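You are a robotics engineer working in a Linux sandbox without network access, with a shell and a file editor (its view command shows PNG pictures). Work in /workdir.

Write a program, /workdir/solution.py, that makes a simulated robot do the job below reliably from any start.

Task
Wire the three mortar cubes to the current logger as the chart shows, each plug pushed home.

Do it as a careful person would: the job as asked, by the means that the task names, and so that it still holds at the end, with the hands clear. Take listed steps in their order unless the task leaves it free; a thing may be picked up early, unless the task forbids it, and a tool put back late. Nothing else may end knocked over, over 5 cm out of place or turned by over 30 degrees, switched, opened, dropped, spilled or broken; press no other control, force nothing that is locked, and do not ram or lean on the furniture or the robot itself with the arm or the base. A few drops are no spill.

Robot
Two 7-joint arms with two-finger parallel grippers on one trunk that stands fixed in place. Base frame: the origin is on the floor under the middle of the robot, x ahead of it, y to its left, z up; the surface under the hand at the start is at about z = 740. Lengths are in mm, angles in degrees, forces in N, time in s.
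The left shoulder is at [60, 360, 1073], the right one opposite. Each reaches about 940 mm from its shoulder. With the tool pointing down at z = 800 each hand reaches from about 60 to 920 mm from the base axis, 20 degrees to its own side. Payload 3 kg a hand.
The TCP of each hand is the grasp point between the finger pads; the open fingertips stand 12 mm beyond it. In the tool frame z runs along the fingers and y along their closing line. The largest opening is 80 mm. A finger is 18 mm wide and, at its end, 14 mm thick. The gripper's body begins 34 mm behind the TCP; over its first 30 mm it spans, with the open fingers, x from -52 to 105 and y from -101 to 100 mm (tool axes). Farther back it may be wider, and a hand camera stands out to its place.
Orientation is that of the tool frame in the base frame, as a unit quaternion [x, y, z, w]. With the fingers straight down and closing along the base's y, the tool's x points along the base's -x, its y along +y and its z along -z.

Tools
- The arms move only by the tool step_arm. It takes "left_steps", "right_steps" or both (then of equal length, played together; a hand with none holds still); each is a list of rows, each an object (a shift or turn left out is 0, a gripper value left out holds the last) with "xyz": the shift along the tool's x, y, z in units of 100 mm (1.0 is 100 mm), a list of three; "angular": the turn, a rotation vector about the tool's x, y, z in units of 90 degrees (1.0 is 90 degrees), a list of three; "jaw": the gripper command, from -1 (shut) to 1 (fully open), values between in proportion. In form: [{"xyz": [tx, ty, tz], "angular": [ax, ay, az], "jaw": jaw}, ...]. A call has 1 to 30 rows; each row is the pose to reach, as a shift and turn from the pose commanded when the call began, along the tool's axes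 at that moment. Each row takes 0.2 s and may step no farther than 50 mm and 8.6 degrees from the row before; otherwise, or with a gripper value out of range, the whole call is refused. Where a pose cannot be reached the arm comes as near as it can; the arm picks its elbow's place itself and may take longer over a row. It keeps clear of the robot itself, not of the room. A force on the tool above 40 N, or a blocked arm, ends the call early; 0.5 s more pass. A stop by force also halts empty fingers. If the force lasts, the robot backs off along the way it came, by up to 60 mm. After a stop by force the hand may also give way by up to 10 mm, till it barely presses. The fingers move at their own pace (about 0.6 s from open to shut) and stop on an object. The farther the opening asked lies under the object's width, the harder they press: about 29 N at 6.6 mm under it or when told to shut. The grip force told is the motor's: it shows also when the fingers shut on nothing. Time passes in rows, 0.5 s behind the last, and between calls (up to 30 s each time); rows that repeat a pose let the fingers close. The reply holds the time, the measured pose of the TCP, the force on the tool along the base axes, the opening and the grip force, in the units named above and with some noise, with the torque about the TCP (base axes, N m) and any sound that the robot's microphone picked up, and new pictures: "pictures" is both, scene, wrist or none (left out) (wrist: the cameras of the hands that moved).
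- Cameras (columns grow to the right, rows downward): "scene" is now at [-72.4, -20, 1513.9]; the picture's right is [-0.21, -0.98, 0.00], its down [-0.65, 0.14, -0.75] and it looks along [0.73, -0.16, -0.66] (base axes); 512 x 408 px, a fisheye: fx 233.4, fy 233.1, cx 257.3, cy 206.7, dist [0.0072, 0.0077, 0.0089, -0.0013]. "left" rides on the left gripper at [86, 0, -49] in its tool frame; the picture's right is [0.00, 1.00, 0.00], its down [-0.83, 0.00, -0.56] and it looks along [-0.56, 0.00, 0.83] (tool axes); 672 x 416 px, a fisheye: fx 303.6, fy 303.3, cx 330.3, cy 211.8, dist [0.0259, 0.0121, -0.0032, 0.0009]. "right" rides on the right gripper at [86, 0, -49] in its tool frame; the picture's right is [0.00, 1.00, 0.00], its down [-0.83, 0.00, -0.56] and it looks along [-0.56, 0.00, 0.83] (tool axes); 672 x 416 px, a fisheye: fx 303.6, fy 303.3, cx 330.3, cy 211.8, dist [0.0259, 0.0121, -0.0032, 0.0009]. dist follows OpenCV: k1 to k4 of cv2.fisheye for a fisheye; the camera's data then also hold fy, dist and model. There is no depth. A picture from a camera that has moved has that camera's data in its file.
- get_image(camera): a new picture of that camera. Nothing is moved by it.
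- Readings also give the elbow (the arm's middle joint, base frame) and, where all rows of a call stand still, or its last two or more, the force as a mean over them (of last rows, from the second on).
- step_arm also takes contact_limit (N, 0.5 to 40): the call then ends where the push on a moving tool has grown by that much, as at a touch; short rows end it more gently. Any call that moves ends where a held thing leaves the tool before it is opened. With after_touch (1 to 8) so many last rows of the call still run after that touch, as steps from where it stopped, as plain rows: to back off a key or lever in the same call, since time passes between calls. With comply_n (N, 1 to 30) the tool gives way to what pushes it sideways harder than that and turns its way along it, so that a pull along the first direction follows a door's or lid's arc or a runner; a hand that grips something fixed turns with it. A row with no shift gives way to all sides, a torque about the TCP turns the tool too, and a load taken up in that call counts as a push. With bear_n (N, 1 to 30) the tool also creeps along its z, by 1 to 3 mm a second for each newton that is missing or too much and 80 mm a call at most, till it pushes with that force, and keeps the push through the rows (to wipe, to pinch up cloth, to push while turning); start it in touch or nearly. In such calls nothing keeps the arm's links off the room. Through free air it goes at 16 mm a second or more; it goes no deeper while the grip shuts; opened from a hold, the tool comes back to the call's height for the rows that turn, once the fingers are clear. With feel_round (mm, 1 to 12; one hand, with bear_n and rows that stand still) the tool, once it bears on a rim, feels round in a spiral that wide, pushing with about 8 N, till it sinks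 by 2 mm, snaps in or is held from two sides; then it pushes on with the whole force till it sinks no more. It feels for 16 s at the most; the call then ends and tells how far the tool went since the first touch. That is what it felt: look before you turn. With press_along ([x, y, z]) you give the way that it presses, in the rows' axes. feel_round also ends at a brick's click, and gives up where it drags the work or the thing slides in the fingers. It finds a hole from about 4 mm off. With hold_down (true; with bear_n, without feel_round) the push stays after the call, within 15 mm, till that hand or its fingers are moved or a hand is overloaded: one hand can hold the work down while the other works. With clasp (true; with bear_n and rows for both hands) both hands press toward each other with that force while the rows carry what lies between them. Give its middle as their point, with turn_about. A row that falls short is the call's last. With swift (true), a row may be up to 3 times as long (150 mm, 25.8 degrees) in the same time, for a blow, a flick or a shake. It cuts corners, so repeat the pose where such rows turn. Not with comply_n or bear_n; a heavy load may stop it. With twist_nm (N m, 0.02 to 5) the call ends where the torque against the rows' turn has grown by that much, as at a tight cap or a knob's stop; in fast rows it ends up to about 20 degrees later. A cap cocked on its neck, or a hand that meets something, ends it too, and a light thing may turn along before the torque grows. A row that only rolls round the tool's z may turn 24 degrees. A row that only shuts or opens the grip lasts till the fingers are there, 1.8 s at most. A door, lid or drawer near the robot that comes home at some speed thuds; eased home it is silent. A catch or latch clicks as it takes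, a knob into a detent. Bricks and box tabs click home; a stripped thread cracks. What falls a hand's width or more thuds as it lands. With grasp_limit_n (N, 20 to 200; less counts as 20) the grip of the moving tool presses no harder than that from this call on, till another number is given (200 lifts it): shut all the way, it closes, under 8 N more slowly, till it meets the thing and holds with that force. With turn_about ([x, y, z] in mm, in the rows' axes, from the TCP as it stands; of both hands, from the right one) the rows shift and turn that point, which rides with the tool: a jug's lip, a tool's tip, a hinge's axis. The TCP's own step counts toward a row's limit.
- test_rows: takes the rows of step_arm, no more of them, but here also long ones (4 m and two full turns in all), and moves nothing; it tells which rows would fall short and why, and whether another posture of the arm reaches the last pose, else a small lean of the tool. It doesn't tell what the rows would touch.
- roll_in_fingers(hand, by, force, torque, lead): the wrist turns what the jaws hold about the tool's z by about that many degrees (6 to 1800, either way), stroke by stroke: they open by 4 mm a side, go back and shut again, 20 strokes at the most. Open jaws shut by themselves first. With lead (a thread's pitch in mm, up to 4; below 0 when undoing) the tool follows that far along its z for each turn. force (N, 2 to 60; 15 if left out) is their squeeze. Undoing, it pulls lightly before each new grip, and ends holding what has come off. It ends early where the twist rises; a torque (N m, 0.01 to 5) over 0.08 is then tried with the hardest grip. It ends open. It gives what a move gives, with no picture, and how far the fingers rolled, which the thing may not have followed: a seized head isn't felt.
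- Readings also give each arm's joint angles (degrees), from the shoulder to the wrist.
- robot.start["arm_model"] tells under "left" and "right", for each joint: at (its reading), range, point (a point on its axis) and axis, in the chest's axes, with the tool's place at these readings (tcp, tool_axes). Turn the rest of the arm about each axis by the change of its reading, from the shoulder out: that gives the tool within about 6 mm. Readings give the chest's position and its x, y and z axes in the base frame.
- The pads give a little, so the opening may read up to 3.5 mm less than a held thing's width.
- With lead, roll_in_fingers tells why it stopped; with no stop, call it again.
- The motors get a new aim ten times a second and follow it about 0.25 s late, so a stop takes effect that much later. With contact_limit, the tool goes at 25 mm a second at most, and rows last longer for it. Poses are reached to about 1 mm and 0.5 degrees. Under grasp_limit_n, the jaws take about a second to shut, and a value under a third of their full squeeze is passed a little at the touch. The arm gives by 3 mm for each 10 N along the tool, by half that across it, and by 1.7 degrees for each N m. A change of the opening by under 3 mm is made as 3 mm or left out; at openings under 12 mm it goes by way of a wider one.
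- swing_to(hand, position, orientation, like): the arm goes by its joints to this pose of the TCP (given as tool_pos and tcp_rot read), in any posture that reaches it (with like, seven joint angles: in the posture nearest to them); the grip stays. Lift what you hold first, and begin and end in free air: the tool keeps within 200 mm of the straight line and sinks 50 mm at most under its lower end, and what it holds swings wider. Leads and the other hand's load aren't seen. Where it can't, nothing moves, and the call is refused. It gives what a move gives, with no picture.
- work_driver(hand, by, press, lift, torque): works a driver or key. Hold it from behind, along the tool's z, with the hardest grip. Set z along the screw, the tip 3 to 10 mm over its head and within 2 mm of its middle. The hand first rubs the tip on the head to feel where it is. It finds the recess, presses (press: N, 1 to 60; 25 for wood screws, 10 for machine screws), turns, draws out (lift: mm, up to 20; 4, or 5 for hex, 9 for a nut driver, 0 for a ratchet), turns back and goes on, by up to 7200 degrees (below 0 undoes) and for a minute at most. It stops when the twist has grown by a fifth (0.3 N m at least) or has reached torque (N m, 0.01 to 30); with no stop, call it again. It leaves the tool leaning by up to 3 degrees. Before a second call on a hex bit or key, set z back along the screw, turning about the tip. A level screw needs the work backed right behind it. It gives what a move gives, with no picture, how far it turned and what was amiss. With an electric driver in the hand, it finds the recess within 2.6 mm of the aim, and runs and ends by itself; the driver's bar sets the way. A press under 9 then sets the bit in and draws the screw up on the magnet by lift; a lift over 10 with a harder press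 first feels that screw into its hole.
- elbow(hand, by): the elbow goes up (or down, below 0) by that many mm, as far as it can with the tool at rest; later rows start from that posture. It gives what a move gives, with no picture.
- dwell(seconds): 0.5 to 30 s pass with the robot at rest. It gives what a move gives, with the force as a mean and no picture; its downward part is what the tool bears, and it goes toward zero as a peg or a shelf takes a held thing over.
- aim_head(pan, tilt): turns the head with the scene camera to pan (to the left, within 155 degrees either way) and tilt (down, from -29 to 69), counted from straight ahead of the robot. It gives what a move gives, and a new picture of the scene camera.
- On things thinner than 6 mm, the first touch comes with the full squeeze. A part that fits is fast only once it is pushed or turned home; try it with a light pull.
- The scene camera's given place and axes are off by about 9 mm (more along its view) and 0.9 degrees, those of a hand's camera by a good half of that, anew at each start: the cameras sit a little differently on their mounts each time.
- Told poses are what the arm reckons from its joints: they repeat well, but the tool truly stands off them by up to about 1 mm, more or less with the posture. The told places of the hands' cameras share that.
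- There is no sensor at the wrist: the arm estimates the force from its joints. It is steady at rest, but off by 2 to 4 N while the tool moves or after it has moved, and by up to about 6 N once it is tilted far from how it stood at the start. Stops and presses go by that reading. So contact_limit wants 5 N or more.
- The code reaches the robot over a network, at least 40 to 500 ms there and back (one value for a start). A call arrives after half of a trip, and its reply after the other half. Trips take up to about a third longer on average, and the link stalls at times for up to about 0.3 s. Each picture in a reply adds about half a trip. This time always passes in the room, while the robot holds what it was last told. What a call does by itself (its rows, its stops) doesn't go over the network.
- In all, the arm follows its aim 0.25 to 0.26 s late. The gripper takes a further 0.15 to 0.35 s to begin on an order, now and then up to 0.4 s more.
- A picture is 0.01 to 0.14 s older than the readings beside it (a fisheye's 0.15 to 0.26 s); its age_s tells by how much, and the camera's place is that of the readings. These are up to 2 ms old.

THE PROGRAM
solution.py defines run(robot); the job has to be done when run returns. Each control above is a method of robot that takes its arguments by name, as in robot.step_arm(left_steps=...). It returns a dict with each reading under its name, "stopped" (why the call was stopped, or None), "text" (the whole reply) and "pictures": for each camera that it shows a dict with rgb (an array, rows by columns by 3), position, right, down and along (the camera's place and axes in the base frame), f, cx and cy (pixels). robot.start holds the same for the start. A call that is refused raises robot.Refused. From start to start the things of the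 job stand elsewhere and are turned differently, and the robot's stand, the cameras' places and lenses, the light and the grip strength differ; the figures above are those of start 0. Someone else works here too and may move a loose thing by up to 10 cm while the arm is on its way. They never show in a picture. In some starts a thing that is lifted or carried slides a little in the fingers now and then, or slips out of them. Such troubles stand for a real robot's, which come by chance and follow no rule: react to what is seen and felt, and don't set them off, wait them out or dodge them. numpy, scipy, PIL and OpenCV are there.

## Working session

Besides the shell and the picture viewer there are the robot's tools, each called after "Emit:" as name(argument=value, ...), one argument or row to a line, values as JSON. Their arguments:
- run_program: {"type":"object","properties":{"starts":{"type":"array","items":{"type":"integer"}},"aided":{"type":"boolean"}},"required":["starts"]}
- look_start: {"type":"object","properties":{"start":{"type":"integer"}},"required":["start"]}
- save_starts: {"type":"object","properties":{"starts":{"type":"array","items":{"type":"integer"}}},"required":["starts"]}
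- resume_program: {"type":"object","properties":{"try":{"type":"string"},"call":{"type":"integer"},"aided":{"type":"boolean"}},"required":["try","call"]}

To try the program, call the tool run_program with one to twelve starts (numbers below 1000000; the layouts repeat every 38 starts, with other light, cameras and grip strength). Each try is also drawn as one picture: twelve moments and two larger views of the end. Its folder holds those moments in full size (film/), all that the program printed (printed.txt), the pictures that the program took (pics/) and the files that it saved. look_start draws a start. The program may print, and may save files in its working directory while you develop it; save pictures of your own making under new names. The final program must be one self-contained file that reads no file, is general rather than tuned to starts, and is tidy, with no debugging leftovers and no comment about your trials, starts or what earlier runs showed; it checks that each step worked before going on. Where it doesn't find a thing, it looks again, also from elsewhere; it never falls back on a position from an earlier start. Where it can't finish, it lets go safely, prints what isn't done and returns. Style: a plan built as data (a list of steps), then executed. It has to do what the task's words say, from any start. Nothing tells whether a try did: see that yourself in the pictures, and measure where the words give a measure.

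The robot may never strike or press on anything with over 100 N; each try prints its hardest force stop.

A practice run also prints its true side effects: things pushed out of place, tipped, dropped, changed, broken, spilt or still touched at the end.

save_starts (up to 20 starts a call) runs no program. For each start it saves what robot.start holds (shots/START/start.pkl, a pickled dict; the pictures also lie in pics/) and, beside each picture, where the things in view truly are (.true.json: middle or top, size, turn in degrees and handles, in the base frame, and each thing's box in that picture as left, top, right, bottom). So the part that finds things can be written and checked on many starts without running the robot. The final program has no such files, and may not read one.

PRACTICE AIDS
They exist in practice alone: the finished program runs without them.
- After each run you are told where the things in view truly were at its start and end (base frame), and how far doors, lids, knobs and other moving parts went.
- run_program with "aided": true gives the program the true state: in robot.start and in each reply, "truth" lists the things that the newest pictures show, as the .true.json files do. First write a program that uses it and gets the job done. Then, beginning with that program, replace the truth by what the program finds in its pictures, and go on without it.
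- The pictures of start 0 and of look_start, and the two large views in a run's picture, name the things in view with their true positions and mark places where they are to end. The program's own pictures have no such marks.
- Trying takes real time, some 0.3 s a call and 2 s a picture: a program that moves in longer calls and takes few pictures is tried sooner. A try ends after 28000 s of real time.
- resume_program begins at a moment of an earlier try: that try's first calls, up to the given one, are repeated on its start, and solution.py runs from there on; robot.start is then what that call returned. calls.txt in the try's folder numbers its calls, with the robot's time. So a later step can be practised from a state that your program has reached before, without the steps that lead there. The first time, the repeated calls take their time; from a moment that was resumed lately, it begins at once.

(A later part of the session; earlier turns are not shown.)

```bash
cd /workdir && cat src/c_sockets.py src/f_grips.py
```

```text
# ---------------------------------------------------------------- sockets

RING_EDGES = (2.2, 4.3, 8.0)    # radii of a socket's hole and of its coloured ring
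PAIR_GAP = 44.0                 # from a red socket to its black neighbour
SOCKET_HEIGHTS = (40.0, 60.0)   # above the table: of the logger, of a cube
LABEL = (55.0, 0.0, 40.0)       # of the white label on a cube: behind, left of and above the middle of its sockets
LABEL_HALF = 18.0


def ring_pattern(radius, blur):
    hole, inner, outer = (0.5 + 0.5 * np.tanh((radius - edge) / blur) for edge in RING_EDGES)
    return hole - inner + outer


def fit_ring(view, centre, yaw=0.0):
    """Fits a socket's ring near a point of an upright face; gives its place, colour and the fit's quality."""
    reach = RING_EDGES[2] + 2.5
    across = heading(yaw + 90)
    corners = view.project([centre + reach * (a * across + b * UP) for a in (-1, 1) for b in (-1, 1)])
    if not view.inside(corners).all():
        return None
    (x0, y0), (x1, y1) = corners.min(0).astype(int), corners.max(0).astype(int) + 1
    pixels = np.stack(np.meshgrid(np.arange(x0, x1 + 1), np.arange(y0, y1 + 1)), -1).reshape(-1, 2)
    pixels = pixels[np.linalg.norm(view.meet(pixels, centre, heading(yaw)) - centre, axis=1) < reach]
    if len(pixels) < 60:
        return None
    colours = view.rgb[pixels[:, 1], pixels[:, 0]].astype(float)
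    rays = view.ray(pixels)

    def radii(p):
        middle, normal = centre + p[0] * across + p[1] * UP, heading(yaw + 10 * p[3])
        hits = view.position + rays * (((middle - view.position) @ normal) / (rays @ normal))[:, None]
        return np.linalg.norm(hits - middle, axis=1) / p[2]

    shade = colours[:, 1] - colours[:, 1].mean()
    shade /= shade.std() + 1e-6

    def misfit(p):
        pattern = ring_pattern(radii(p), 0.2 + abs(p[4]))
        pattern = (pattern - pattern.mean()) / (pattern.std() + 1e-6)
        return np.append(pattern - shade, 0.3 * p[3])

    fit = optimize.least_squares(misfit, [0, 0, 1, 0, 0.6], max_nfev=15, xtol=1e-3, ftol=1e-3)
    radius = radii(fit.x)
    band, around = colours[(radius > 5.0) & (radius < 7.3)], colours[radius > 8.8]
    if min(len(band), len(around)) < 5 or not 0.7 < fit.x[2] < 1.4:
        return None
    tint = np.median(band, 0) / np.maximum(np.median(around, 0), 1)
    middle = centre + fit.x[0] * across + fit.x[1] * UP
    return {"view": view, "pixel": view.project(middle), "red": tint[0] > tint[1] + 0.2,
            "place": view.position + (middle - view.position) / fit.x[2],
            "quality": 1 - np.mean(fit.fun[:-1] ** 2) / 2 if tint[1] < 0.75 else 0.0}


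def find_rings(view):
    """All socket rings in a view, sought on upright planes at a series of distances."""
    template = ring_pattern(np.hypot(*np.mgrid[-10:11, -10:11]), 0.9).astype(np.float32)
    found = []
    for distance in 90.0 * 1.13 ** np.arange(15):
        half = int(1.2 * distance)
        origin = np.array([view.position[0] + distance, view.position[1] + half, TABLE_Z + 95])
        points = grid(origin, -UP, (0, -1, 0), 85, 2 * half)
        colours, seen = view.sample(points)
        score = cv2.matchTemplate(np.ascontiguousarray(colours[..., 1]), template, cv2.TM_CCOEFF_NORMED)
        peaks = (score > 0.55) & (score == ndimage.maximum_filter(score, 11)) & seen[10:-10, 10:-10]
        found += [(score[r, c], points[r + 10, c + 10]) for r, c in zip(*np.nonzero(peaks))]
    rings, tried = [], []
    for _, centre in sorted(found, key=lambda item: -item[0])[:80]:
        pixel = view.project(centre)
        if all(np.linalg.norm(pixel - other) > 5 for other in tried):
            tried.append(pixel)
            ring = fit_ring(view, centre)
            if ring and ring["quality"] > 0.8:
                rings.append(ring)
    return rings


def ring_pairs(rings):
    """Red rings with their black neighbours, placed by the gap between them and by their being level."""
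    pairs = []
    for red, black in itertools.product([r for r in rings if r["red"]], [r for r in rings if not r["red"]]):
        gap = red["place"] - black["place"]
        if abs(gap[1] - PAIR_GAP) < 24 and abs(gap[0]) < 45 and abs(gap[2]) < 24:
            view = red["view"]
            rays = view.ray([red["pixel"], black["pixel"]])
            spots = rays / -rays[:, 2:]
            places = view.position + spots * PAIR_GAP / np.linalg.norm(spots[0] - spots[1])
            if 22 < places[0, 2] - TABLE_Z < 78 and abs(wrap(yaw_of(places[0] - places[1]) - 90)) < 55:
                pairs.append({"rings": (red, black), "places": places})
    return pairs


def pair_groups(views):
    """The sightings of each pair of sockets, from left to right, with the nearest sighting first."""
    pairs = [pair for view in views for pair in ring_pairs(view.rings)]
    groups = []
    for pair in sorted(pairs, key=lambda p: np.linalg.norm(p["places"][0] - p["rings"][0]["view"].position)):
        near = [g for g in groups if (np.abs((g[0]["places"] - pair["places"]).mean(0)) < (45, 35, 30)).all()]
        if near:
            near[0].append(pair)
        else:
            groups.append([pair])
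    return sorted(groups, key=lambda group: -group[0]["places"][0, 1])


def adjust(tracks, places, mounts, height_spread):
    """Fits the rings' places and both cameras' seats to all sightings; each view may be off a little."""
    views = list({id(ring["view"]): ring["view"] for track in tracks for ring in track}.values())
    seen = [[(i, ring["pixel"]) for i, track in enumerate(tracks) for ring in track if ring["view"] is view]
            for view in views]
    seen = [(np.array([i for i, _ in some]), np.array([pixel for _, pixel in some])) for some in seen]
    seat_spread = np.array([4.0] * 3 + [0.007] * 3)
    view_spread = np.array([0.25] * 3 + [0.0006] * 3)
    size = 3 * len(tracks)

    def misfit(x):
        points, seats, slips = x[:size].reshape(-1, 3), x[size:size + 12].reshape(2, 6), x[size + 12:].reshape(-1, 6)
        errors = []
        for view, (numbers, pixels), slip in zip(views, seen, slips):
            view.seat(seats[HANDS.index(view.hand)] * seat_spread + slip * view_spread)
            error = (view.project(points[numbers]) - pixels) / 0.2
            errors.append((error / (1 + np.sum(error ** 2, 1, keepdims=True) / 9) ** 0.25).ravel())
        return np.concatenate(errors + [x[size:], (points[:, 2] - places[:, 2]) / height_spread])

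    start = np.concatenate([np.ravel(places)] + [mounts[hand] / seat_spread for hand in HANDS]
                           + [np.zeros(6 * len(views))])
    x = optimize.least_squares(misfit, start, max_nfev=25, ftol=1e-4).x
    misfit(x)
    return x[:size].reshape(-1, 3), dict(zip(HANDS, x[size:size + 12].reshape(2, 6) * seat_spread))


def fit_label(view, place, yaws, reach, cell, others=()):
    """The best fit of a cube's square label near a place and away from others: its quality, middle and yaw."""
    span = np.arange(-LABEL_HALF - 5, LABEL_HALF + 5.1, cell)
    radius = np.maximum(*np.abs(np.meshgrid(span, span))).astype(np.float32)
    template, border = np.tanh(LABEL_HALF - radius), (radius > LABEL_HALF - 4.5).astype(np.float32)
    size, half, fits = len(span) + 2 * int(reach / cell), len(span) // 2, []
    for yaw in yaws:
        ahead, left = cell * heading(yaw), cell * heading(yaw + 90)
        points = grid(place - (size // 2) * (ahead + left), ahead, left, size, size)
        colours, seen = view.sample(points)
        score = cv2.matchTemplate(np.ascontiguousarray(colours[..., 1]), template, cv2.TM_CCOEFF_NORMED, mask=border)
        for other in others:
            seen &= np.linalg.norm(points - other, axis=-1) > 55
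        score = np.nan_to_num(score, posinf=0.0) * seen[half:-half, half:-half]
        row, column = np.unravel_index(np.argmax(score), score.shape)
        fits.append((float(score[row, column]), points[row + half, column + half], yaw))
    return max(fits, key=lambda fit: fit[0])


class Thing:
    """A cube or the logger, known by its row of sockets: red, black, red and so on from the left."""

    def __init__(self, places):
        self.middle = places.mean(0)
        self.yaw = yaw_of(places[0] - places[-1]) - 90
        self.first_middle, self.first_yaw = self.middle, self.yaw
        self.offsets = (places - self.middle) @ heading(self.yaw + 90)
        self.plugged = [False] * len(places)
        self.is_logger = len(places) > 2
        self.name = "the logger" if self.is_logger else "a cube"
        self.channels = ()          # the names of the logger's pairs of sockets
        self.backed = False         # whether it has been pushed against the rail

    def point(self, depth, left, up=0.0):
        return self.middle + depth * heading(self.yaw) + left * heading(self.yaw + 90) + up * UP

    def socket(self, index):
        return self.point(0.0, self.offsets[index])

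    def socket_name(self, index):
        return f"channel {self.channels[index // 2]} of the logger" if self.is_logger else self.name

    def blocks(self):
        """The room that the thing and its plugs take: (near, far, right, left, top) about its face."""
        cube = [(0, 25, -41, 41, 95), (25, 125, -50, 50, 100), (60, 100, -36, 36, 130)]
        body = [(0, 120, -144, 144, 80)] if self.is_logger else cube
        top = self.middle[2] - TABLE_Z + PLUG_RADIUS
        return body + [(-45, 0, left - 6, left + 6, top) for left, used in zip(self.offsets, self.plugged) if used]

    def hulls(self):
        """The corners of what hides the table from a camera."""
        return [np.array([self.point(a, b, TABLE_Z + c - self.middle[2]) for a in (near - 2, far + 300 * (near >= 0))
                          for b in (right - 1, left + 1) for c in (0 if near >= 0 else top - 12, top)])
                for near, far, right, left, top in self.blocks()]

    def gap(self, points):
        """How far points, or the nearest of them, stay from the thing."""
        depth, side = (points - self.middle) @ heading(self.yaw), (points - self.middle) @ heading(self.yaw + 90)
        return min(np.max([near - depth, depth - far, right - side, side - left, points[..., 2] - TABLE_Z - top], 0).min()
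                   for near, far, right, left, top in self.blocks())

    def ring_shows(self, views, index):
        return any(np.linalg.norm(view.project(self.socket(index)) - ring["pixel"]) < 6 for view in views for ring in view.rings)

    def shows(self, views):
        """Whether the views show most of the free sockets, or a cube's label, where they are thought to be."""
        return 2 * sum(self.ring_shows(views, i) for i in self.free()) >= len(self.free()) or not self.is_logger and any(
            fit_label(view, self.point(*LABEL), [self.yaw], 4, 1.0)[0] > 0.64 for view in views)

    def locate(self, views, others, reach, plugs=()):
        """Finds the thing again by its free sockets and by the plugs in it, within reach of where it was.

        Gives the sockets that were seen."""
        taken = [other.socket(i) for other in others for i in range(len(other.offsets))]
        spots = [(plug["socket"], (plug["colour"] == "red", True), 1e-6) for plug in plugs]
        for view in views:
            for ring in view.rings:
                spot = view.meet(ring["pixel"], self.middle, UP)
                ratio = np.linalg.norm(spot - view.position) / np.linalg.norm(ring["place"] - view.position)
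                if abs(ratio - 1) < 0.14 and all(np.linalg.norm(view.project(p) - ring["pixel"]) > 6 for p in taken):
                    spots.append((spot, (ring["red"], False), np.linalg.norm(spot - view.position) ** -2))
        kinds = [(i % 2 == 0, used) for i, used in enumerate(self.plugged)]
        best, least = [], 0.0
        for (anchor, kind, _), i, turn in itertools.product(spots, range(len(kinds)), np.arange(-36, 37, 2.0)):
            across = heading(self.yaw + turn + 90)
            middle = anchor - self.offsets[i] * across
            moved = np.linalg.norm(middle - self.middle)
            if kind == kinds[i] and moved < reach:
                hits = [(j, spot, weight) for j in range(len(kinds)) for spot, other, weight in spots
                        if other == kinds[j] and np.linalg.norm(spot - middle - self.offsets[j] * across) < 5.0]
                cost = moved / 150 + abs(turn) / 90 - len({hit[0] for hit in hits})
                if cost < least:
                    best, least = hits, cost
        if best:
            numbers, places, weights = (np.array(column) for column in zip(*best))
            centre, offset = np.average(places, 0, weights), np.average(self.offsets[numbers], 0, weights)
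            if len(set(numbers)) > 1:
                self.yaw = yaw_of((weights * (self.offsets[numbers] - offset)) @ (places - centre)) - 90
            self.middle = centre - offset * heading(self.yaw + 90)
        return {hit[0] for hit in best}

    def square_up(self, view, others, anchor=None):
        """Takes a cube's turn from the label on its top, about the socket that was seen; gives whether it showed."""
        labels = [other.point(*LABEL) for other in others if not other.is_logger]
        reach = 100 if anchor is None else 40
        _, place, yaw = fit_label(view, self.point(*LABEL), self.yaw + np.arange(-42, 43, 7.0), reach, 46 / 30, labels)
        quality, place, yaw = fit_label(view, place, yaw + np.arange(-6, 7.0), 3, 0.5)
        pivot, (depth, left, up) = place, LABEL
        if anchor is not None:
            pivot, depth, left, up = self.socket(anchor), 0.0, self.offsets[anchor], 0.0
            quality *= abs(np.linalg.norm(place - pivot) - np.linalg.norm(self.point(*LABEL) - pivot)) < 4
            yaw = yaw_of(place - pivot) + math.degrees(math.atan2(left, LABEL[0]))
        note("  label", self.name, round(quality, 2), round(yaw, 1), "was", round(self.yaw, 1))
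        if quality > 0.62:
            self.yaw = yaw
            self.middle = self.middle + pivot - self.point(depth, left, up)
        return quality > 0.62

    def free(self):
        return {i for i, used in enumerate(self.plugged) if not used}

    def in_place(self):
        """Whether the leads have not drawn the thing out of its place or turned it askew."""
        return self.middle[0] > self.first_middle[0] - 30 and min(abs(self.yaw - self.first_yaw), 2 * abs(self.yaw)) < 20


# ---------------------------------------------------------------- choosing grips

FINGER_LENGTH = 12.0            # beyond the TCP
FINGER_WIDTH = 18.0
FINGER_THICKNESS = 14.0
CABLE = 3.5


def hand_points(opening):
    """Points over the outside of fingers, gripper and camera, in the tool frame."""
    half = opening / 2
    fingers = [(x, side * (half + y), z) for x in (-10, 10) for side in (-1, 1)
               for y, z in ((0, 12), (8, 12), (15, 12), (0, -10), (10, -10), (20, -10), (0, -34), (14, -34), (28, -34))]
    body = [(side * x, y, z) for y in np.linspace(-102, 102, 19) for side in (-1, 1)
            for x, z in ((7, -35), (21, -35), (24, -55), (26, -75), (28, -100))]
    fittings = [(x, y, z) for y in (-17, -6, 6, 17)
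                for x, z in ((-52, -90), (-52, -70), (-52, -49), (-36, -49), (70, -40), (90, -36), (108, -50))]
    return np.array(fingers + body + fittings, float)


def room(things, position, angles, opening):
    """How far a hand in this pose stays from the things."""
    points = position + hand_points(opening) @ tool_axes(*angles).T
    return min(thing.gap(points) for thing in things)


class Grip:
    """Fingers standing on the table about a spot.

    Rise is how far they keep above it as they shut, length how far the spot lies from the plug along its cable."""

    def __init__(self, spot, yaw, tilt, opening, kind="plug", trouble=0.0, rise=0.0, length=0.0):
        self.spot, self.angles, self.opening = np.array(spot, float), (yaw, tilt, 0.0), opening
        self.kind, self.trouble, self.rise, self.length = kind, trouble, rise, length
        lean = math.radians(tilt)
        height = TABLE_Z + FINGER_LENGTH * math.cos(lean) + FINGER_WIDTH / 2 * math.sin(lean)
        back = (height + rise - PLUG_Z) * math.tan(lean)
        self.position = np.array([spot[0], spot[1], height]) - back * heading(yaw)

    def room(self, things):
        return room(things, self.position, self.angles, self.opening)

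    def spare_reach(self, rig, hand):
        return rig.spare_reach(hand, self.position, self.angles)


def patch(spot, yaw, along, across):
    """A grid of points a millimetre apart about a spot, over ranges along and across a yaw."""
    return grid(spot + along[0] * heading(yaw) + across[0] * heading(yaw + 90), heading(yaw), heading(yaw + 90),
                int(along[1] - along[0]) + 1, int(across[1] - across[0]) + 1)


def litter(plan, layer, spot, yaw, along, across):
    """The dark area in square millimetres to the left and to the right of a spot."""
    return np.array([np.sum(plan.read(layer, patch(spot, yaw, along, span)) > 0.55)
                     for span in (across, (-across[1], -across[0]))])


def clutter_about(plan, plug):
    """What lies about a plug, and of that what is as thick as a plug."""
    offset = plan.points - plug["place"]
    along, across = offset @ heading(plug["yaw"]), np.abs(offset @ heading(plug["yaw"] + 90))
    clutter = plan.dark * ~((across < np.where(along < 17, 7.5, 4.5)) & (along > -28) & (along < 35))
    disc = cv2.getStructuringElement(cv2.MORPH_ELLIPSE, (int(7 / plan.cell) | 1,) * 2)
    return clutter, cv2.morphologyEx(clutter.astype(np.float32), cv2.MORPH_OPEN, disc)


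def crossed(plan, plug, clutter, along):
    """How likely it is that a cable lies across this stretch of a plug."""
    other = plan.mask[COLOURS[plug["colour"] == "red"]]
    if litter(plan, other, plug["place"], plug["yaw"], (along[0], min(along[1], 12)), (0, 2)).min() > 3:
        return 1.0
    wider = (along[0] - 4, along[1] + 4)
    own = clutter * (plan.mask[plug["colour"]] > 0.4)
    return 0.6 * (litter(plan, own, plug["place"], plug["yaw"], wider, (8, 10)).min() > 2)


def plug_grips(plan, plug, tilts):
    """The ways to take a lying plug by its body: so that it can be plugged in, or otherwise only to move it."""
    clutter, thick = clutter_about(plan, plug)
    grips = []
    manners = ((0, 22.0), (0, 17.0), (180, 22.0), (150, 32.0), (210, 32.0))
    for along, (turn, opening) in itertools.product((-4.0, -1.0, -7.0, -10.0, 4.0, 10.0), manners):
        spot, yaw = plug["place"] + along * heading(plug["yaw"]), wrap(plug["yaw"] + turn)
        zone = (-10, 10), (5, opening / 2 + FINGER_THICKNESS + 1)
        cables, plugs = (litter(plan, layer, spot, yaw, *zone).sum() for layer in (clutter, thick))
        trouble = (0.25 * (cables > 4) + 0.003 * cables + min(plugs / 15, 2.5) + 0.01 * abs(along + 4)
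                   + 0.01 * abs(22 - opening) + 2.0 * crossed(plan, plug, clutter, (along - 11, along + 11)))
        rise = CABLE + 0.3 if cables > 4 else 0.0
        grips += [Grip(spot, yaw, tilt, opening, "move" if turn or along > 0 else "plug", trouble, rise) for tilt in tilts]
    return grips


def cable_grips(plan, colour, path):
    """The ways to pinch a plug's cable where it shows; the best are near the plug, with nothing else beside it."""
    shown = np.where(plan.table, plan.cable(colour), 0.0)
    return [Grip(spot, yaw, 4.0, 15.0, "cable", length=BODY_LENGTH / 2 + CONE_LENGTH + STRIDE * (number + 1),
                 trouble=STRIDE * number / 130 + litter(plan, plan.dark, spot, yaw, (-11, 11), (5.5, 22)).sum() / 12)
            for number, (spot, yaw) in enumerate(path)
            if number % 2 == 0 and plan.read(shown, patch(spot, yaw, (-9, 9), (-2, 2))).max(1).mean() > 0.7]


def rakes(plan, plug, path):
    """Where shut fingers can be set down behind a plug or its cable to draw it away from the things."""
    clutter, _ = clutter_about(plan, plug)
    stations = [(plug["place"] + along * heading(plug["yaw"]), plug["yaw"], 9.5, trouble)
                for along, trouble in ((-12, 0.0), (-22, 0.02), (0, 0.05), (20, 0.5))]
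    stations += [(spot, yaw, 5.0, 0.1 + STRIDE * number / 100) for number, (spot, yaw) in enumerate(path[:40]) if number % 2]
    grips = []
    for spot, yaw, clear, trouble in stations:
        slant = abs(math.sin(math.radians(yaw)))
        if slant > 0.55:
            behind = spot + (FINGER_WIDTH / 2 + (clear + FINGER_THICKNESS * math.sqrt(1 - slant ** 2)) / slant, 0, 0)
            trouble += min(litter(plan, clutter, behind, 0.0, (-9, 9), (0, 14)).sum() / 100, 0.6)
            grips += [Grip(behind, 0.0, tilt, 0.0, "rake", trouble + tilt / 500) for tilt in (20.0, 30.0)]
    return grips


def bare_share(plans, place, yaw):
    """How much of the table about a plug that lay there would be bare."""
    points = patch(place, yaw, (-42, 40), (-32, 32))[::2, ::2]
    return np.mean(np.max([plan.read(plan.bare, points) for plan in plans], 0))


# ---------------------------------------------------------------- the plug in the fingers

SHEET = grid((0, -8, -8), (0, 0, 0.5), (0, 0.5, 0), 84, 33)     # across the fingers, in the tool frame
PROFILE = np.array([(along, 5.1) for along in range(-15, 16, 5)] + [(-19, 3.5), (-22.5, 2.9), (-26, 2.3)])


def held_plug(sheets, eye, colour, tip, tilt):
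    """How far a held plug has pitched in the fingers, and how far that has raised the tip of its pin.

    The sheets are what the hand's camera saw between the fingers before several backgrounds."""
    sheets = np.array(sheets)
    red, green = sheets[..., 0], sheets[..., 1]
    if colour == "red":
        own = np.clip(((red - green) / (red + green + 0.07) - 0.2) * 8, -1, 1).min(0)
    else:
        own = np.clip((0.5 - sheets.max((0, 3))) * 10, -1, 1)
    own = np.where(np.ptp(sheets, axis=0).max(-1) < 0.1, np.maximum(own, -0.2), own)
    rays = unit(SHEET - eye)
    past_fingers = eye[2] + rays[..., 2] * (FINGER_WIDTH / 2 - eye[0]) / rays[..., 0] > FINGER_LENGTH + 1
    clear = (np.abs(SHEET[..., 1]) < 3.2) | past_fingers | (colour == "red")
    axis = tool_axes(0, tilt)[0]
    pivot = tip - axis * tip[0] / axis[0]
    aside, fits = unit(np.cross(pivot - eye, (0, 1, 0))), []
    for pitch, shift in itertools.product(np.arange(-36, 37, 1.5), np.arange(-6, 6.1, 0.5)):
        axis = tool_axes(0, tilt + pitch)[0]
        moved = pivot + shift * aside + np.linalg.norm(tip - pivot) * axis
        balls = moved + (PROFILE[:, :1] - BODY_LENGTH / 2 - PIN_LENGTH) * axis - eye
        inside = (PROFILE[:, 1] - np.sqrt(np.sum(balls ** 2, 1) - (rays[clear] @ balls.T) ** 2)).max(1)
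        fit = own[clear] @ np.clip(2 * inside + 0.5, 0, 1) - 2.0 * abs(shift) - 0.7 * abs(pitch)
        fits.append((fit, pitch, (tool_axes(0, tilt) @ (moved - tip))[2]))
    return max(fits)[1:]
```

```bash
cd /workdir && cat src/d_plugs.py
```

```text
# ---------------------------------------------------------------- leads

COLOURS = ("red", "black")
PLUG_RADIUS = 5.5
PLUG_Z = TABLE_Z + PLUG_RADIUS
BODY_LENGTH = 30.0              # a plug's place is the middle of its body
PIN_LENGTH = 18.0
CONE_LENGTH = 11.0
SEATED = 11.5                   # how far the place of a plug that is home shows before its socket's ring
CABLE_LENGTH = 650.0            # from cone to cone


class Plan:
    """A view laid flat at the height of the plugs, with how red and how black each spot is against the table."""

    def __init__(self, view, low, high, hidden=(), cell=1.0, z=PLUG_Z):
        self.view, self.cell, self.low, self.z = view, cell, np.array(low[:2], float), z
        rows, columns = ((np.array(high[:2]) - self.low) / cell).astype(int)
        self.points = grid((*self.low, z), (cell, 0, 0), (0, cell, 0), rows, columns)
        rgb, seen = view.sample(self.points)
        self.rgb = cv2.GaussianBlur(rgb, (0, 0), 0.5 / cell)
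        covered = np.zeros(seen.shape, np.uint8)
        for corners in hidden:
            cv2.fillConvexPoly(covered, cv2.convexHull(self.cells(corners)[:, ::-1].round().astype(np.int32)), 1)
        self.covered = covered
        self.seen = seen & (covered == 0) & ~view.behind_fingers(self.points)
        coarse = cv2.resize(cv2.GaussianBlur(rgb, (0, 0), 1.5 / cell), None, fx=cell / 2, fy=cell / 2, interpolation=cv2.INTER_AREA)
        level = cv2.morphologyEx(coarse[..., 1], cv2.MORPH_CLOSE, cv2.getStructuringElement(cv2.MORPH_ELLIPSE, (23, 23)))
        level = np.maximum(cv2.resize(cv2.GaussianBlur(level, (0, 0), 1.5), (columns, rows)), 1.0)
        bright = np.percentile(level[self.seen], 80) if self.seen.any() else 255.0
        self.table = self.seen & (level > 0.5 * bright)
        bare = self.table & (self.rgb[..., 1] > 0.9 * level) & (level > 0.8 * bright)
        cast = np.median(self.rgb[bare][:, 0] / self.rgb[bare][:, 1]) if bare.any() else 1.0
        green, red = self.rgb[..., 1] / level, self.rgb[..., 0] / (level * cast)
        reds = np.clip((red - green - 0.1) / 0.38, 0, 1)
        blacks = np.clip((0.76 - red) / 0.4, 0, 1) * np.clip(1.3 - 6 * (red - green), 0, 1)
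        self.mask = {"red": reds * self.table, "black": blacks * self.table}
        self.dark = np.maximum(np.clip((0.8 - green) / 0.42, 0, 1), reds) * self.table
        self.bare = (self.table & (self.dark < 0.4)).astype(np.float32)

    def cells(self, points):
        """Row and column at which the camera sees these points."""
        eye = self.view.position
        offset = np.asarray(points, float) - eye
        flat = eye[:2] + offset[..., :2] * ((self.z - eye[2]) / np.minimum(offset[..., 2:], -5.0))
        return (flat - self.low) / self.cell

    def front_edge(self):
        """The x at which the top begins: the strongest step in shade that runs straight across the plan."""
        shade = ndimage.uniform_filter1d(np.log(self.rgb[:170, :, 1] + 8), 11, axis=0)
        steps = np.where(self.seen[:-12][:158], shade[12:] - shade[:-12], 0.0)
        return float(self.low[0] + self.cell * (np.argmax(np.abs(steps.mean(1))) + 6))

    def cable(self, colour):
        """How much each spot looks like a cable of a colour; one that does not show may be, unless deep in a thing."""
        own, depth = self.mask[colour], self.cell * cv2.distanceTransform(self.covered, cv2.DIST_L2, 3)
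        layer = np.clip(1.6 * own + 0.45 * self.dark, 0, 1) * (1 - 0.55 * (own < 0.3 * self.dark))
        return np.where(self.table, layer, 0.55 - depth / 40).astype(np.float32)

    def read(self, layer, points):
        cells = self.cells(points)
        return ndimage.map_coordinates(layer, [cells[..., 0], cells[..., 1]], order=1, output=np.float32)


def plug_outline(places, axes, eye):
    """Points just inside and just outside the outlines of plugs as seen from eye, and points on their bodies."""
    sight = unit(places - eye)
    side = unit(np.cross(axes, sight))
    along = np.sum(axes * sight, -1, keepdims=True)
    slant = along / np.sqrt(np.maximum(1 - along ** 2, 0.05))
    half, margin = BODY_LENGTH / 2, 1.4
    flank = [(s, sign * PLUG_RADIUS, 0, sign, 0) for s in np.linspace(-half + 2, half - 2, 7) for sign in (-1, 1)]
    cone = [(-half - s, sign * (4.3 - 0.19 * s), 0, sign, 0) for s in (5.0, 7.5, 10.0) for sign in (-1, 1)]
    front = [(half, w, 1, 0, math.sqrt(PLUG_RADIUS ** 2 - w ** 2)) for w in (-4.2, -3.6, -3.0, 3.0, 3.6, 4.2)]
    body = [(s, w, 0, 0, 0) for s in np.linspace(-half + 2, half - 2, 5) for w in (-2.5, 0, 2.5)]
    s, w, out_s, out_w, bulge = np.array(flank + cone + front + body).T
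    s = s + bulge * np.abs(slant)
    edge = places[..., None, :] + s[..., None] * axes[..., None, :] + w[:, None] * side[..., None, :]
    outward = ((out_s * np.sqrt(1 + slant ** 2))[..., None] * axes[..., None, :]
               + out_w[:, None] * side[..., None, :]) * margin
    count = len(flank + cone + front)
    return (edge - outward)[..., :count, :], (edge + outward)[..., :count, :], edge[..., count:, :]


def plug_score(plan, colour, places, axes):
    """How well plugs of a colour with these places and axes fit a plan: about 1 for a free plug."""
    inner, outer, body = plug_outline(places, axes, plan.view.position)
    own = plan.mask[colour]
    edges = plan.read(own, inner) - plan.read(own, outer)
    filled = 0.6 * plan.read(own, body) + 0.4 * plan.read(plan.dark, body)
    return (0.4 * edges[..., :14].mean(-1) + 0.25 * edges[..., 14:20].mean(-1) + 0.35 * edges[..., 20:].mean(-1)
            - 1.5 * (1 - filled.mean(-1)))


def level_axes(yaws):
    yaws = np.radians(yaws)
    return np.stack([np.cos(yaws), np.sin(yaws), np.zeros_like(yaws)], -1)


def refine_plug(plan, colour, place, yaw):
    """Climbs from a rough pose of a lying plug to the one that fits best."""
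    moves = np.array(list(itertools.product((-1, 0, 1), repeat=3)), float)
    for size in (1.6, 1.6, 0.8, 0.8, 0.4, 0.4, 0.2):
        places = place + size * (1.5 * moves[:, :1] * heading(yaw) + 0.7 * moves[:, 1:2] * heading(yaw + 90))
        yaws = yaw + 2.5 * size * moves[:, 2]
        scores = plug_score(plan, colour, places, level_axes(yaws))
        best = int(np.argmax(scores))
        place, yaw = places[best], yaws[best]
    return {"colour": colour, "place": place, "yaw": wrap(yaw), "score": float(scores[best])}


def overlap(a, b):
    """Whether two plug fits lie on the same body."""
    offset = a["place"] - b["place"]
    return any(abs(offset @ heading(p["yaw"])) < 24 and abs(offset @ heading(p["yaw"] + 90)) < 8.5 for p in (a, b))


def distinct(plugs):
    kept = []
    for plug in sorted(plugs, key=lambda p: -p["score"]):
        if not any(overlap(plug, other) for other in kept):
            kept.append(plug)
    return kept


def on_table(plan, plug):
    """Whether the table shows on both sides of a plug, as it does not along its edges."""
    sides = [grid(plug["place"] - 12 * heading(plug["yaw"]) + side * heading(plug["yaw"] + 90), 4 * heading(plug["yaw"]),
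                  side / 3 * heading(plug["yaw"] + 90), 7, 6) for side in (-9.0, 9.0)]
    return all(plan.read(plan.bare, points).mean() > 0.1 for points in sides)


def find_plugs(plan, least=0.25):
    """The plugs that lie on the table in a plan."""
    plugs = []
    yaws = np.arange(0.0, 360.0, 10.0)
    for colour in COLOURS:
        thick = cv2.GaussianBlur(plan.mask[colour].astype(np.float32), (0, 0), 3.0 / plan.cell)
        spacing = int(round(2 / plan.cell))
        seeds = plan.points[::spacing, ::spacing][thick[::spacing, ::spacing] > 0.66]
        if len(seeds) > 1500:
            seeds = seeds[::len(seeds) // 1500 + 1]
        if not len(seeds):
            continue
        scores = plug_score(plan, colour, np.repeat(seeds[:, None], len(yaws), 1),
                            np.repeat(level_axes(yaws)[None], len(seeds), 0))
        tried = []
        for index in np.argsort(-scores, axis=None)[:600]:
            seed, turn = np.unravel_index(index, scores.shape)
            if scores[seed, turn] < least - 0.3 or len(tried) > 40:
                break
            if all(np.linalg.norm(seeds[seed] - place) > 8 or abs(wrap(yaws[turn] - yaw)) > 35 for place, yaw in tried):
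                tried.append((seeds[seed], yaws[turn]))
                plugs.append(refine_plug(plan, colour, seeds[seed], yaws[turn]))
    return distinct([plug for plug in plugs if plug["score"] > least and on_table(plan, plug)])


def plug_at(view, thing, index):
    """How well a plug in a socket fits a view, and how far it stands out of its seat."""
    socket, colour = thing.socket(index), COLOURS[index % 2]
    plan = Plan(view, socket[:2] - (110, 80), socket[:2] + (40, 80), cell=0.7, z=socket[2])
    poses = [(socket - (SEATED + out) * heading(yaw) + aside * heading(yaw + 90), yaw)
             for out, aside, yaw in itertools.product(range(-4, 22, 2), range(-4, 5), thing.yaw + np.arange(-10, 11, 5))]
    places, yaws = (np.array(column) for column in zip(*poses))
    plug = refine_plug(plan, colour, *poses[np.argmax(plug_score(plan, colour, places, level_axes(yaws)))])
    return plug["score"], (socket - plug["place"]) @ heading(thing.yaw) - SEATED


def seated_plugs(view, thing):
    """The plugs at the height of a thing's sockets that point its way, each with the place of its socket."""
    plan = Plan(view, thing.middle[:2] - (150, 250), thing.middle[:2] + (60, 250), cell=0.7, z=thing.middle[2])
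    return [dict(plug, socket=plug["place"] + SEATED * heading(plug["yaw"]))
            for plug in find_plugs(plan, 0.5) if abs(wrap(plug["yaw"] - thing.yaw)) < 35]


STRIDE = 4.0                    # of a traced cable


def trace(plan, layer, points, yaws, costs, length, width):
    """Follows cables from some starts by a beam search; gives each stride's points, yaws, costs and forerunners."""
    turns = np.array([-18.0, -10.0, -4.0, 0.0, 4.0, 10.0, 18.0])
    points, yaws, costs = (np.array(column, float) for column in (points, yaws, costs))
    beams = []
    for _ in range(int(length / STRIDE)):
        before = np.repeat(np.arange(len(points)), len(turns))
        bend = np.tile(turns, len(points))
        yaws = yaws[before] + bend
        points = points[before] + STRIDE * level_axes(yaws)
        costs = costs[before] + (1 - plan.read(layer, points)) + (bend / 16.0) ** 2
        order = np.argsort(costs)
        keys = np.column_stack([points[order, :2] / 1.5, yaws[order] % 360 / 8.0]).round().astype(np.int64)
        kept = order[np.sort(np.unique(keys @ (1 << 24, 1 << 8, 1), return_index=True)[1])[:width]]
        points, yaws, costs = points[kept], yaws[kept], costs[kept]
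        beams.append((points, yaws, costs, before[kept]))
    return beams


def tail(plug):
    return plug["place"] - (BODY_LENGTH / 2 + CONE_LENGTH) * heading(plug["yaw"])


def retrace(beams, index):
    """The points and yaws of a traced cable, from one of its last points back to its start."""
    path = []
    for points, yaws, _, before in reversed(beams):
        path.append((points[index], wrap(yaws[index])))
        index = before[index]
    return path


def own_cable(plan, layer, plug, length):
    """Points along a plug's cable as far as it can be told, each with the yaw that leads to the plug."""
    beams = trace(plan, layer, [tail(plug)], [plug["yaw"] + 180], [0.0], length + 40, 600)
    path = [(point, wrap(yaw + 180)) for point, yaw in retrace(beams, 0)[::-1][:int(length / STRIDE)]]
    gaps = np.cumsum(plan.read(layer, [point for point, _ in path]) < 0.6)
    return path[:np.sum(gaps < 30)]


def unlikelihood(plan, colour, places, yaws, guesses, avoid):
    """What speaks against plugs in these poses: how they fit the plan, and how far they lie from the guesses."""
    def distance(spots):
        return np.min([np.linalg.norm((places - spot)[:, :2], axis=1) for spot in spots] or [math.inf], 0)

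    scores = plug_score(plan, colour, places, level_axes(yaws))
    return np.minimum(distance(guesses) / 8, 15) - 25 * np.maximum(scores, -0.5) + 30 * (distance(avoid) < 14)


def seated_start(plan, thing, index):
    """Where the cable of a plug in a socket begins in a plan, which way it runs, and no cost."""
    points = np.array([thing.point(-BODY_LENGTH - CONE_LENGTH - back, thing.offsets[index]) for back in (0, 5)])
    flat = plan.cells(points) * plan.cell + plan.low
    return [(*flat[0], PLUG_Z)], [yaw_of(flat[1] - flat[0])], [0.0]


def free_cables(plan, colour, sockets):
    """The cables of a colour in a plan, without those that come from these sockets, as far as that is sure."""
    layer = plan.cable(colour)
    for socket in sockets:
        path = retrace(trace(plan, plan.cable(colour), *seated_start(plan, *socket), 200.0, 300), 0)[10:]
        line = plan.cells([point for point, _ in path])[:, ::-1].round().astype(np.int32)
        cv2.polylines(layer, [line], False, 0.0, int(7 / plan.cell))
    return layer


def loose_starts(plan, plug, avoid):
    """Where the cable of a plug that may be half hidden can begin, which way it then runs, and at what cost."""
    points = plan.points[::2, ::2][plan.dark[::2, ::2] > 0.6]
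    points = np.vstack([points[np.linalg.norm(points - plug["seen_at"], axis=1) < 90], plug["seen_at"]])
    places, yaws = np.repeat(points, 36, 0), np.tile(np.arange(0.0, 360.0, 10.0), len(points))
    costs = unlikelihood(plan, plug["colour"], places, yaws, [plug["seen_at"]], avoid)
    return places - (BODY_LENGTH / 2 + CONE_LENGTH) * level_axes(yaws), yaws + 180, costs


def far_end(plan, layer, colour, starts, guesses, avoid):
    """Follows a cable for its whole length to the plug at its other end; gives that plug and the cable from there."""
    beams, ends = trace(plan, layer, *starts, CABLE_LENGTH + 40, 4000), []
    for count in range(len(beams) - 22, len(beams)):
        points, yaws, costs, _ = beams[count]
        places = points + (BODY_LENGTH / 2 + CONE_LENGTH) * level_axes(yaws)
        costs = costs - 0.1 * count + unlikelihood(plan, colour, places, yaws, guesses, avoid)
        ends.append((costs.min(), count, int(np.argmin(costs))))
    _, count, index = min(ends)
    path = retrace(beams[:count + 1], index)
    place = path[0][0] + (BODY_LENGTH / 2 + CONE_LENGTH) * heading(path[0][1])
    return refine_plug(plan, colour, place, path[0][1]), path[1:int(0.7 * len(path))]


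def pairings(items):
    """All ways to sort items into pairs."""
    if not items:
        yield []
    for i in range(1, len(items)):
        for rest in pairings(items[1:i] + items[i + 1:]):
            yield [(items[0], items[i])] + rest


def facing(lead):
    return unit(heading(lead[0]["yaw"]) + heading(lead[1]["yaw"]))


def unlike(a, b):
    """How little two plugs look like the two ends of a folded lead."""
    offset = a["place"] - b["place"]
    return math.hypot(np.linalg.norm(offset) - 40, offset @ facing((a, b)), 0.5 * wrap(a["yaw"] - b["yaw"]))


def apart(a, b):
    return math.hypot(np.linalg.norm((a["place"] - b["place"])[:2]), 0.5 * wrap(a["yaw"] - b["yaw"]))


def chance_of(end, plug):
    """How likely a loose end is to lie as this plug does: most stay put, and those that were stirred go farthest."""
    def density(pose, spread):
        return math.exp(-apart(pose, plug) / spread) / (8 * math.pi * spread ** 3)

    if end["sent"]:
        return 0.1 * density(end, 2.5) + 0.4 * density(end["sent"], 5.0) + 0.5 * density(end["sent"], 50.0)
    still, spread = (0.15, 60.0) if end["stirred"] else (0.7, 25.0)
    return still * density(end, 2.5) + (1 - still) * density(end, spread)


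def follow(ends, plugs):
    """Tells which of the plugs now seen is which loose end; None for an end that does not show."""
    costs = np.full((len(ends), len(plugs) + len(ends)), 12.0)
    for (i, end), (j, plug) in itertools.product(enumerate(ends), enumerate(plugs)):
        gain = 25 * (min(plug["score"], 0.8) - 0.25)
        costs[i, j] = -math.log(chance_of(end, plug)) - gain if end["colour"] == plug["colour"] else 1e3
    return [plugs[j] if j < len(plugs) else None for j in optimize.linear_sum_assignment(costs)[1]]
```

```bash
cd /workdir && cat dev/heldshow.py dev/sum.py dev/ed.py && ls runs | tail -14 && grep -h " held" runs/024_start27/notes.txt
```

```text
from lib import *
ims=[]; cache={}
for a in sys.argv[1:]:
    run,c=a.split(':'); run=run if '_' in run else '024_start'+run
    if run not in cache: cache={run:load(run)}
    L=cache[run]; c=int(c); P=L[c-1][2]['pictures']; im=np.ascontiguousarray(list(P.values())[0]['rgb'][::-1,::-1][0:190,256:426])
    im=cv2.resize(im,None,fx=1.25,fy=1.25,interpolation=cv2.INTER_CUBIC)
    nxt=open(f'/workdir/runs/{run}/notes.txt').read().split(f'call {c}\n'); h=nxt[0].split('\n')[-1]; f=[l for l in nxt[1].split('\n')[:1] if 'feel' in l]
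    cv2.putText(im,a[-7:]+h[5:],(2,14),0,0.42,(255,255,0),1)
    if f: cv2.putText(im,f[0][7:28],(2,30),0,0.42,(255,255,0),1)
    ims.append(im)
out(mont(ims,6))
# one line for each attempt at a plug: python3 sum.py RUN...
import sys,re
for run in sys.argv[1:]:
    print('==',run); line=''
    for l in open(f'/workdir/runs/{run}/notes.txt'):
        w=l.split()
        if not w: continue
        if w[0]=='plug':
            m=re.match(r'plug (\w+) (\d+) \[\s*(\S+)\s+(\S+)\s*\] (\S+) seen (\w+) -> (.*) (\d) t (\S+) call (\d+)',l)
            if line: print(line)
            line=f"{float(m[9]):.0f}s c{m[10]} {m[1][0]}{m[2]}>{'L' if 'log' in m[7] else m[7][-1]}{m[8]} ({float(m[3]):.0f},{float(m[4]):.0f},{m[5]}){'' if m[6]=='True' else ' UNSEEN'}"
        elif w[0]=='choice': line+=f" {w[1]}/{w[2][0]} {w[6]}"
        elif w[0]=='touch' and not 9<float(w[-1])<11.7: line+=f" touch{w[1]} w{w[-1]}"
        elif w[0]=='lay': line+=' lay'
        elif w[0]=='held': line+=f' h{float(w[1]):.0f}/{float(w[2]):.0f}'
        elif w[0]=='sought': line+=' seek'
        elif w[0]=='check': line+=''
        elif w[0]=='tug': line+='.'
        elif w[0]=='feel': line+=' F'+re.search(r'\[\s*(-?\d+)',l)[1]+('!' if 'snap' in l else '')
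        elif w[0]=='shove': line+=' S'+re.search(r'\[\s*(-?\d+)',l)[1]+('!' if 'snap True' in l else '')+('' if 'backed True' in l else 'u')
        elif w[0]=='latch': line+=' L'+('!' if 'snap True' in l else '')
        elif w[0]=='refound': line+=' r'
        elif w[0]=='SETBACK': line+=' <'+' '.join(w[1:-2])[:38]+'>'
    print(line)
def sub(p, pairs):
    p='/workdir/src/'+p; s=open(p).read()
    for a,b in pairs:
        if isinstance(a,tuple):
            i=s.index(a[0]); j=s.index(a[1],i) if a[1] else len(s); s=s[:i]+b+s[j:]
        else:
            assert s.count(a)==1,(p,a,s.count(a)); s=s.replace(a,b)
    open(p,'w').write(s)
023_start58
023_start59
024_start22
024_start23
024_start24
024_start25
024_start26
024_start27
024_start28
024_start29
024_start30
024_start31
024_start32
024_start33
 held -4.5 1.0 call 45
 held -6.0 1.1 call 88
 held 6.0 -1.9 call 153
 held 0.0 0.9 call 189
 held -7.5 2.0 call 211
 held -3.0 1.5 call 239
 held 33.0 -25.5 call 268
 held 31.5 -25.0 call 295
 held 36.0 -27.7 call 322
 held -4.5 1.9 call 356
 held -1.5 1.0 call 390
 held 34.5 -26.1 call 413
 held 34.5 -25.7 call 440
 held 34.5 -25.7 call 466
 held -1.5 1.4 call 500
 held -4.5 0.1 call 548
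 held 0.0 -1.9 call 593
```

```bash
cd /workdir && for r in runs/024_*; do echo "$r: $(grep -h ' held' $r/notes.txt | awk '{ if ($2>12 || $2<-12 || $3>6.5 || $3<-6.5) printf "%s(%s,%s) ", $5,$2,$3 }')"; done
```

```text
runs/024_start22: 
runs/024_start23: row(stopped,stopped) row(stopped,stopped) 
runs/024_start24: 891(13.5,-12.7) 
runs/024_start25: 123(10.5,-8.5) 319(33.0,-23.5) 
runs/024_start26: row(stopped,stopped) 174(-7.5,10.1) 322(25.5,-19.5) 498(-36.0,20.4) 525(-36.0,17.2) 552(-36.0,16.7) 740(6.0,-6.7) 
runs/024_start27: 268(33.0,-25.5) 295(31.5,-25.0) 322(36.0,-27.7) 413(34.5,-26.1) 440(34.5,-25.7) 466(34.5,-25.7) 
runs/024_start28: 
runs/024_start29: row(stopped,stopped) 
runs/024_start30: 29(22.5,-16.7) 
runs/024_start31: 29(13.5,-10.9) 
runs/024_start32: 404(15.0,-10.7) 464(24.0,-12.1) 
runs/024_start33: 216(22.5,-19.6) 
```

```bash
cd /workdir/dev && python3 heldshow.py 27:239 27:268 27:295 27:322 27:356 27:413 27:440 27:466 24:891 25:123 25:319 26:322 30:29 31:29 32:404 32:464 33:216 26:498
```

```text
(no output)
```

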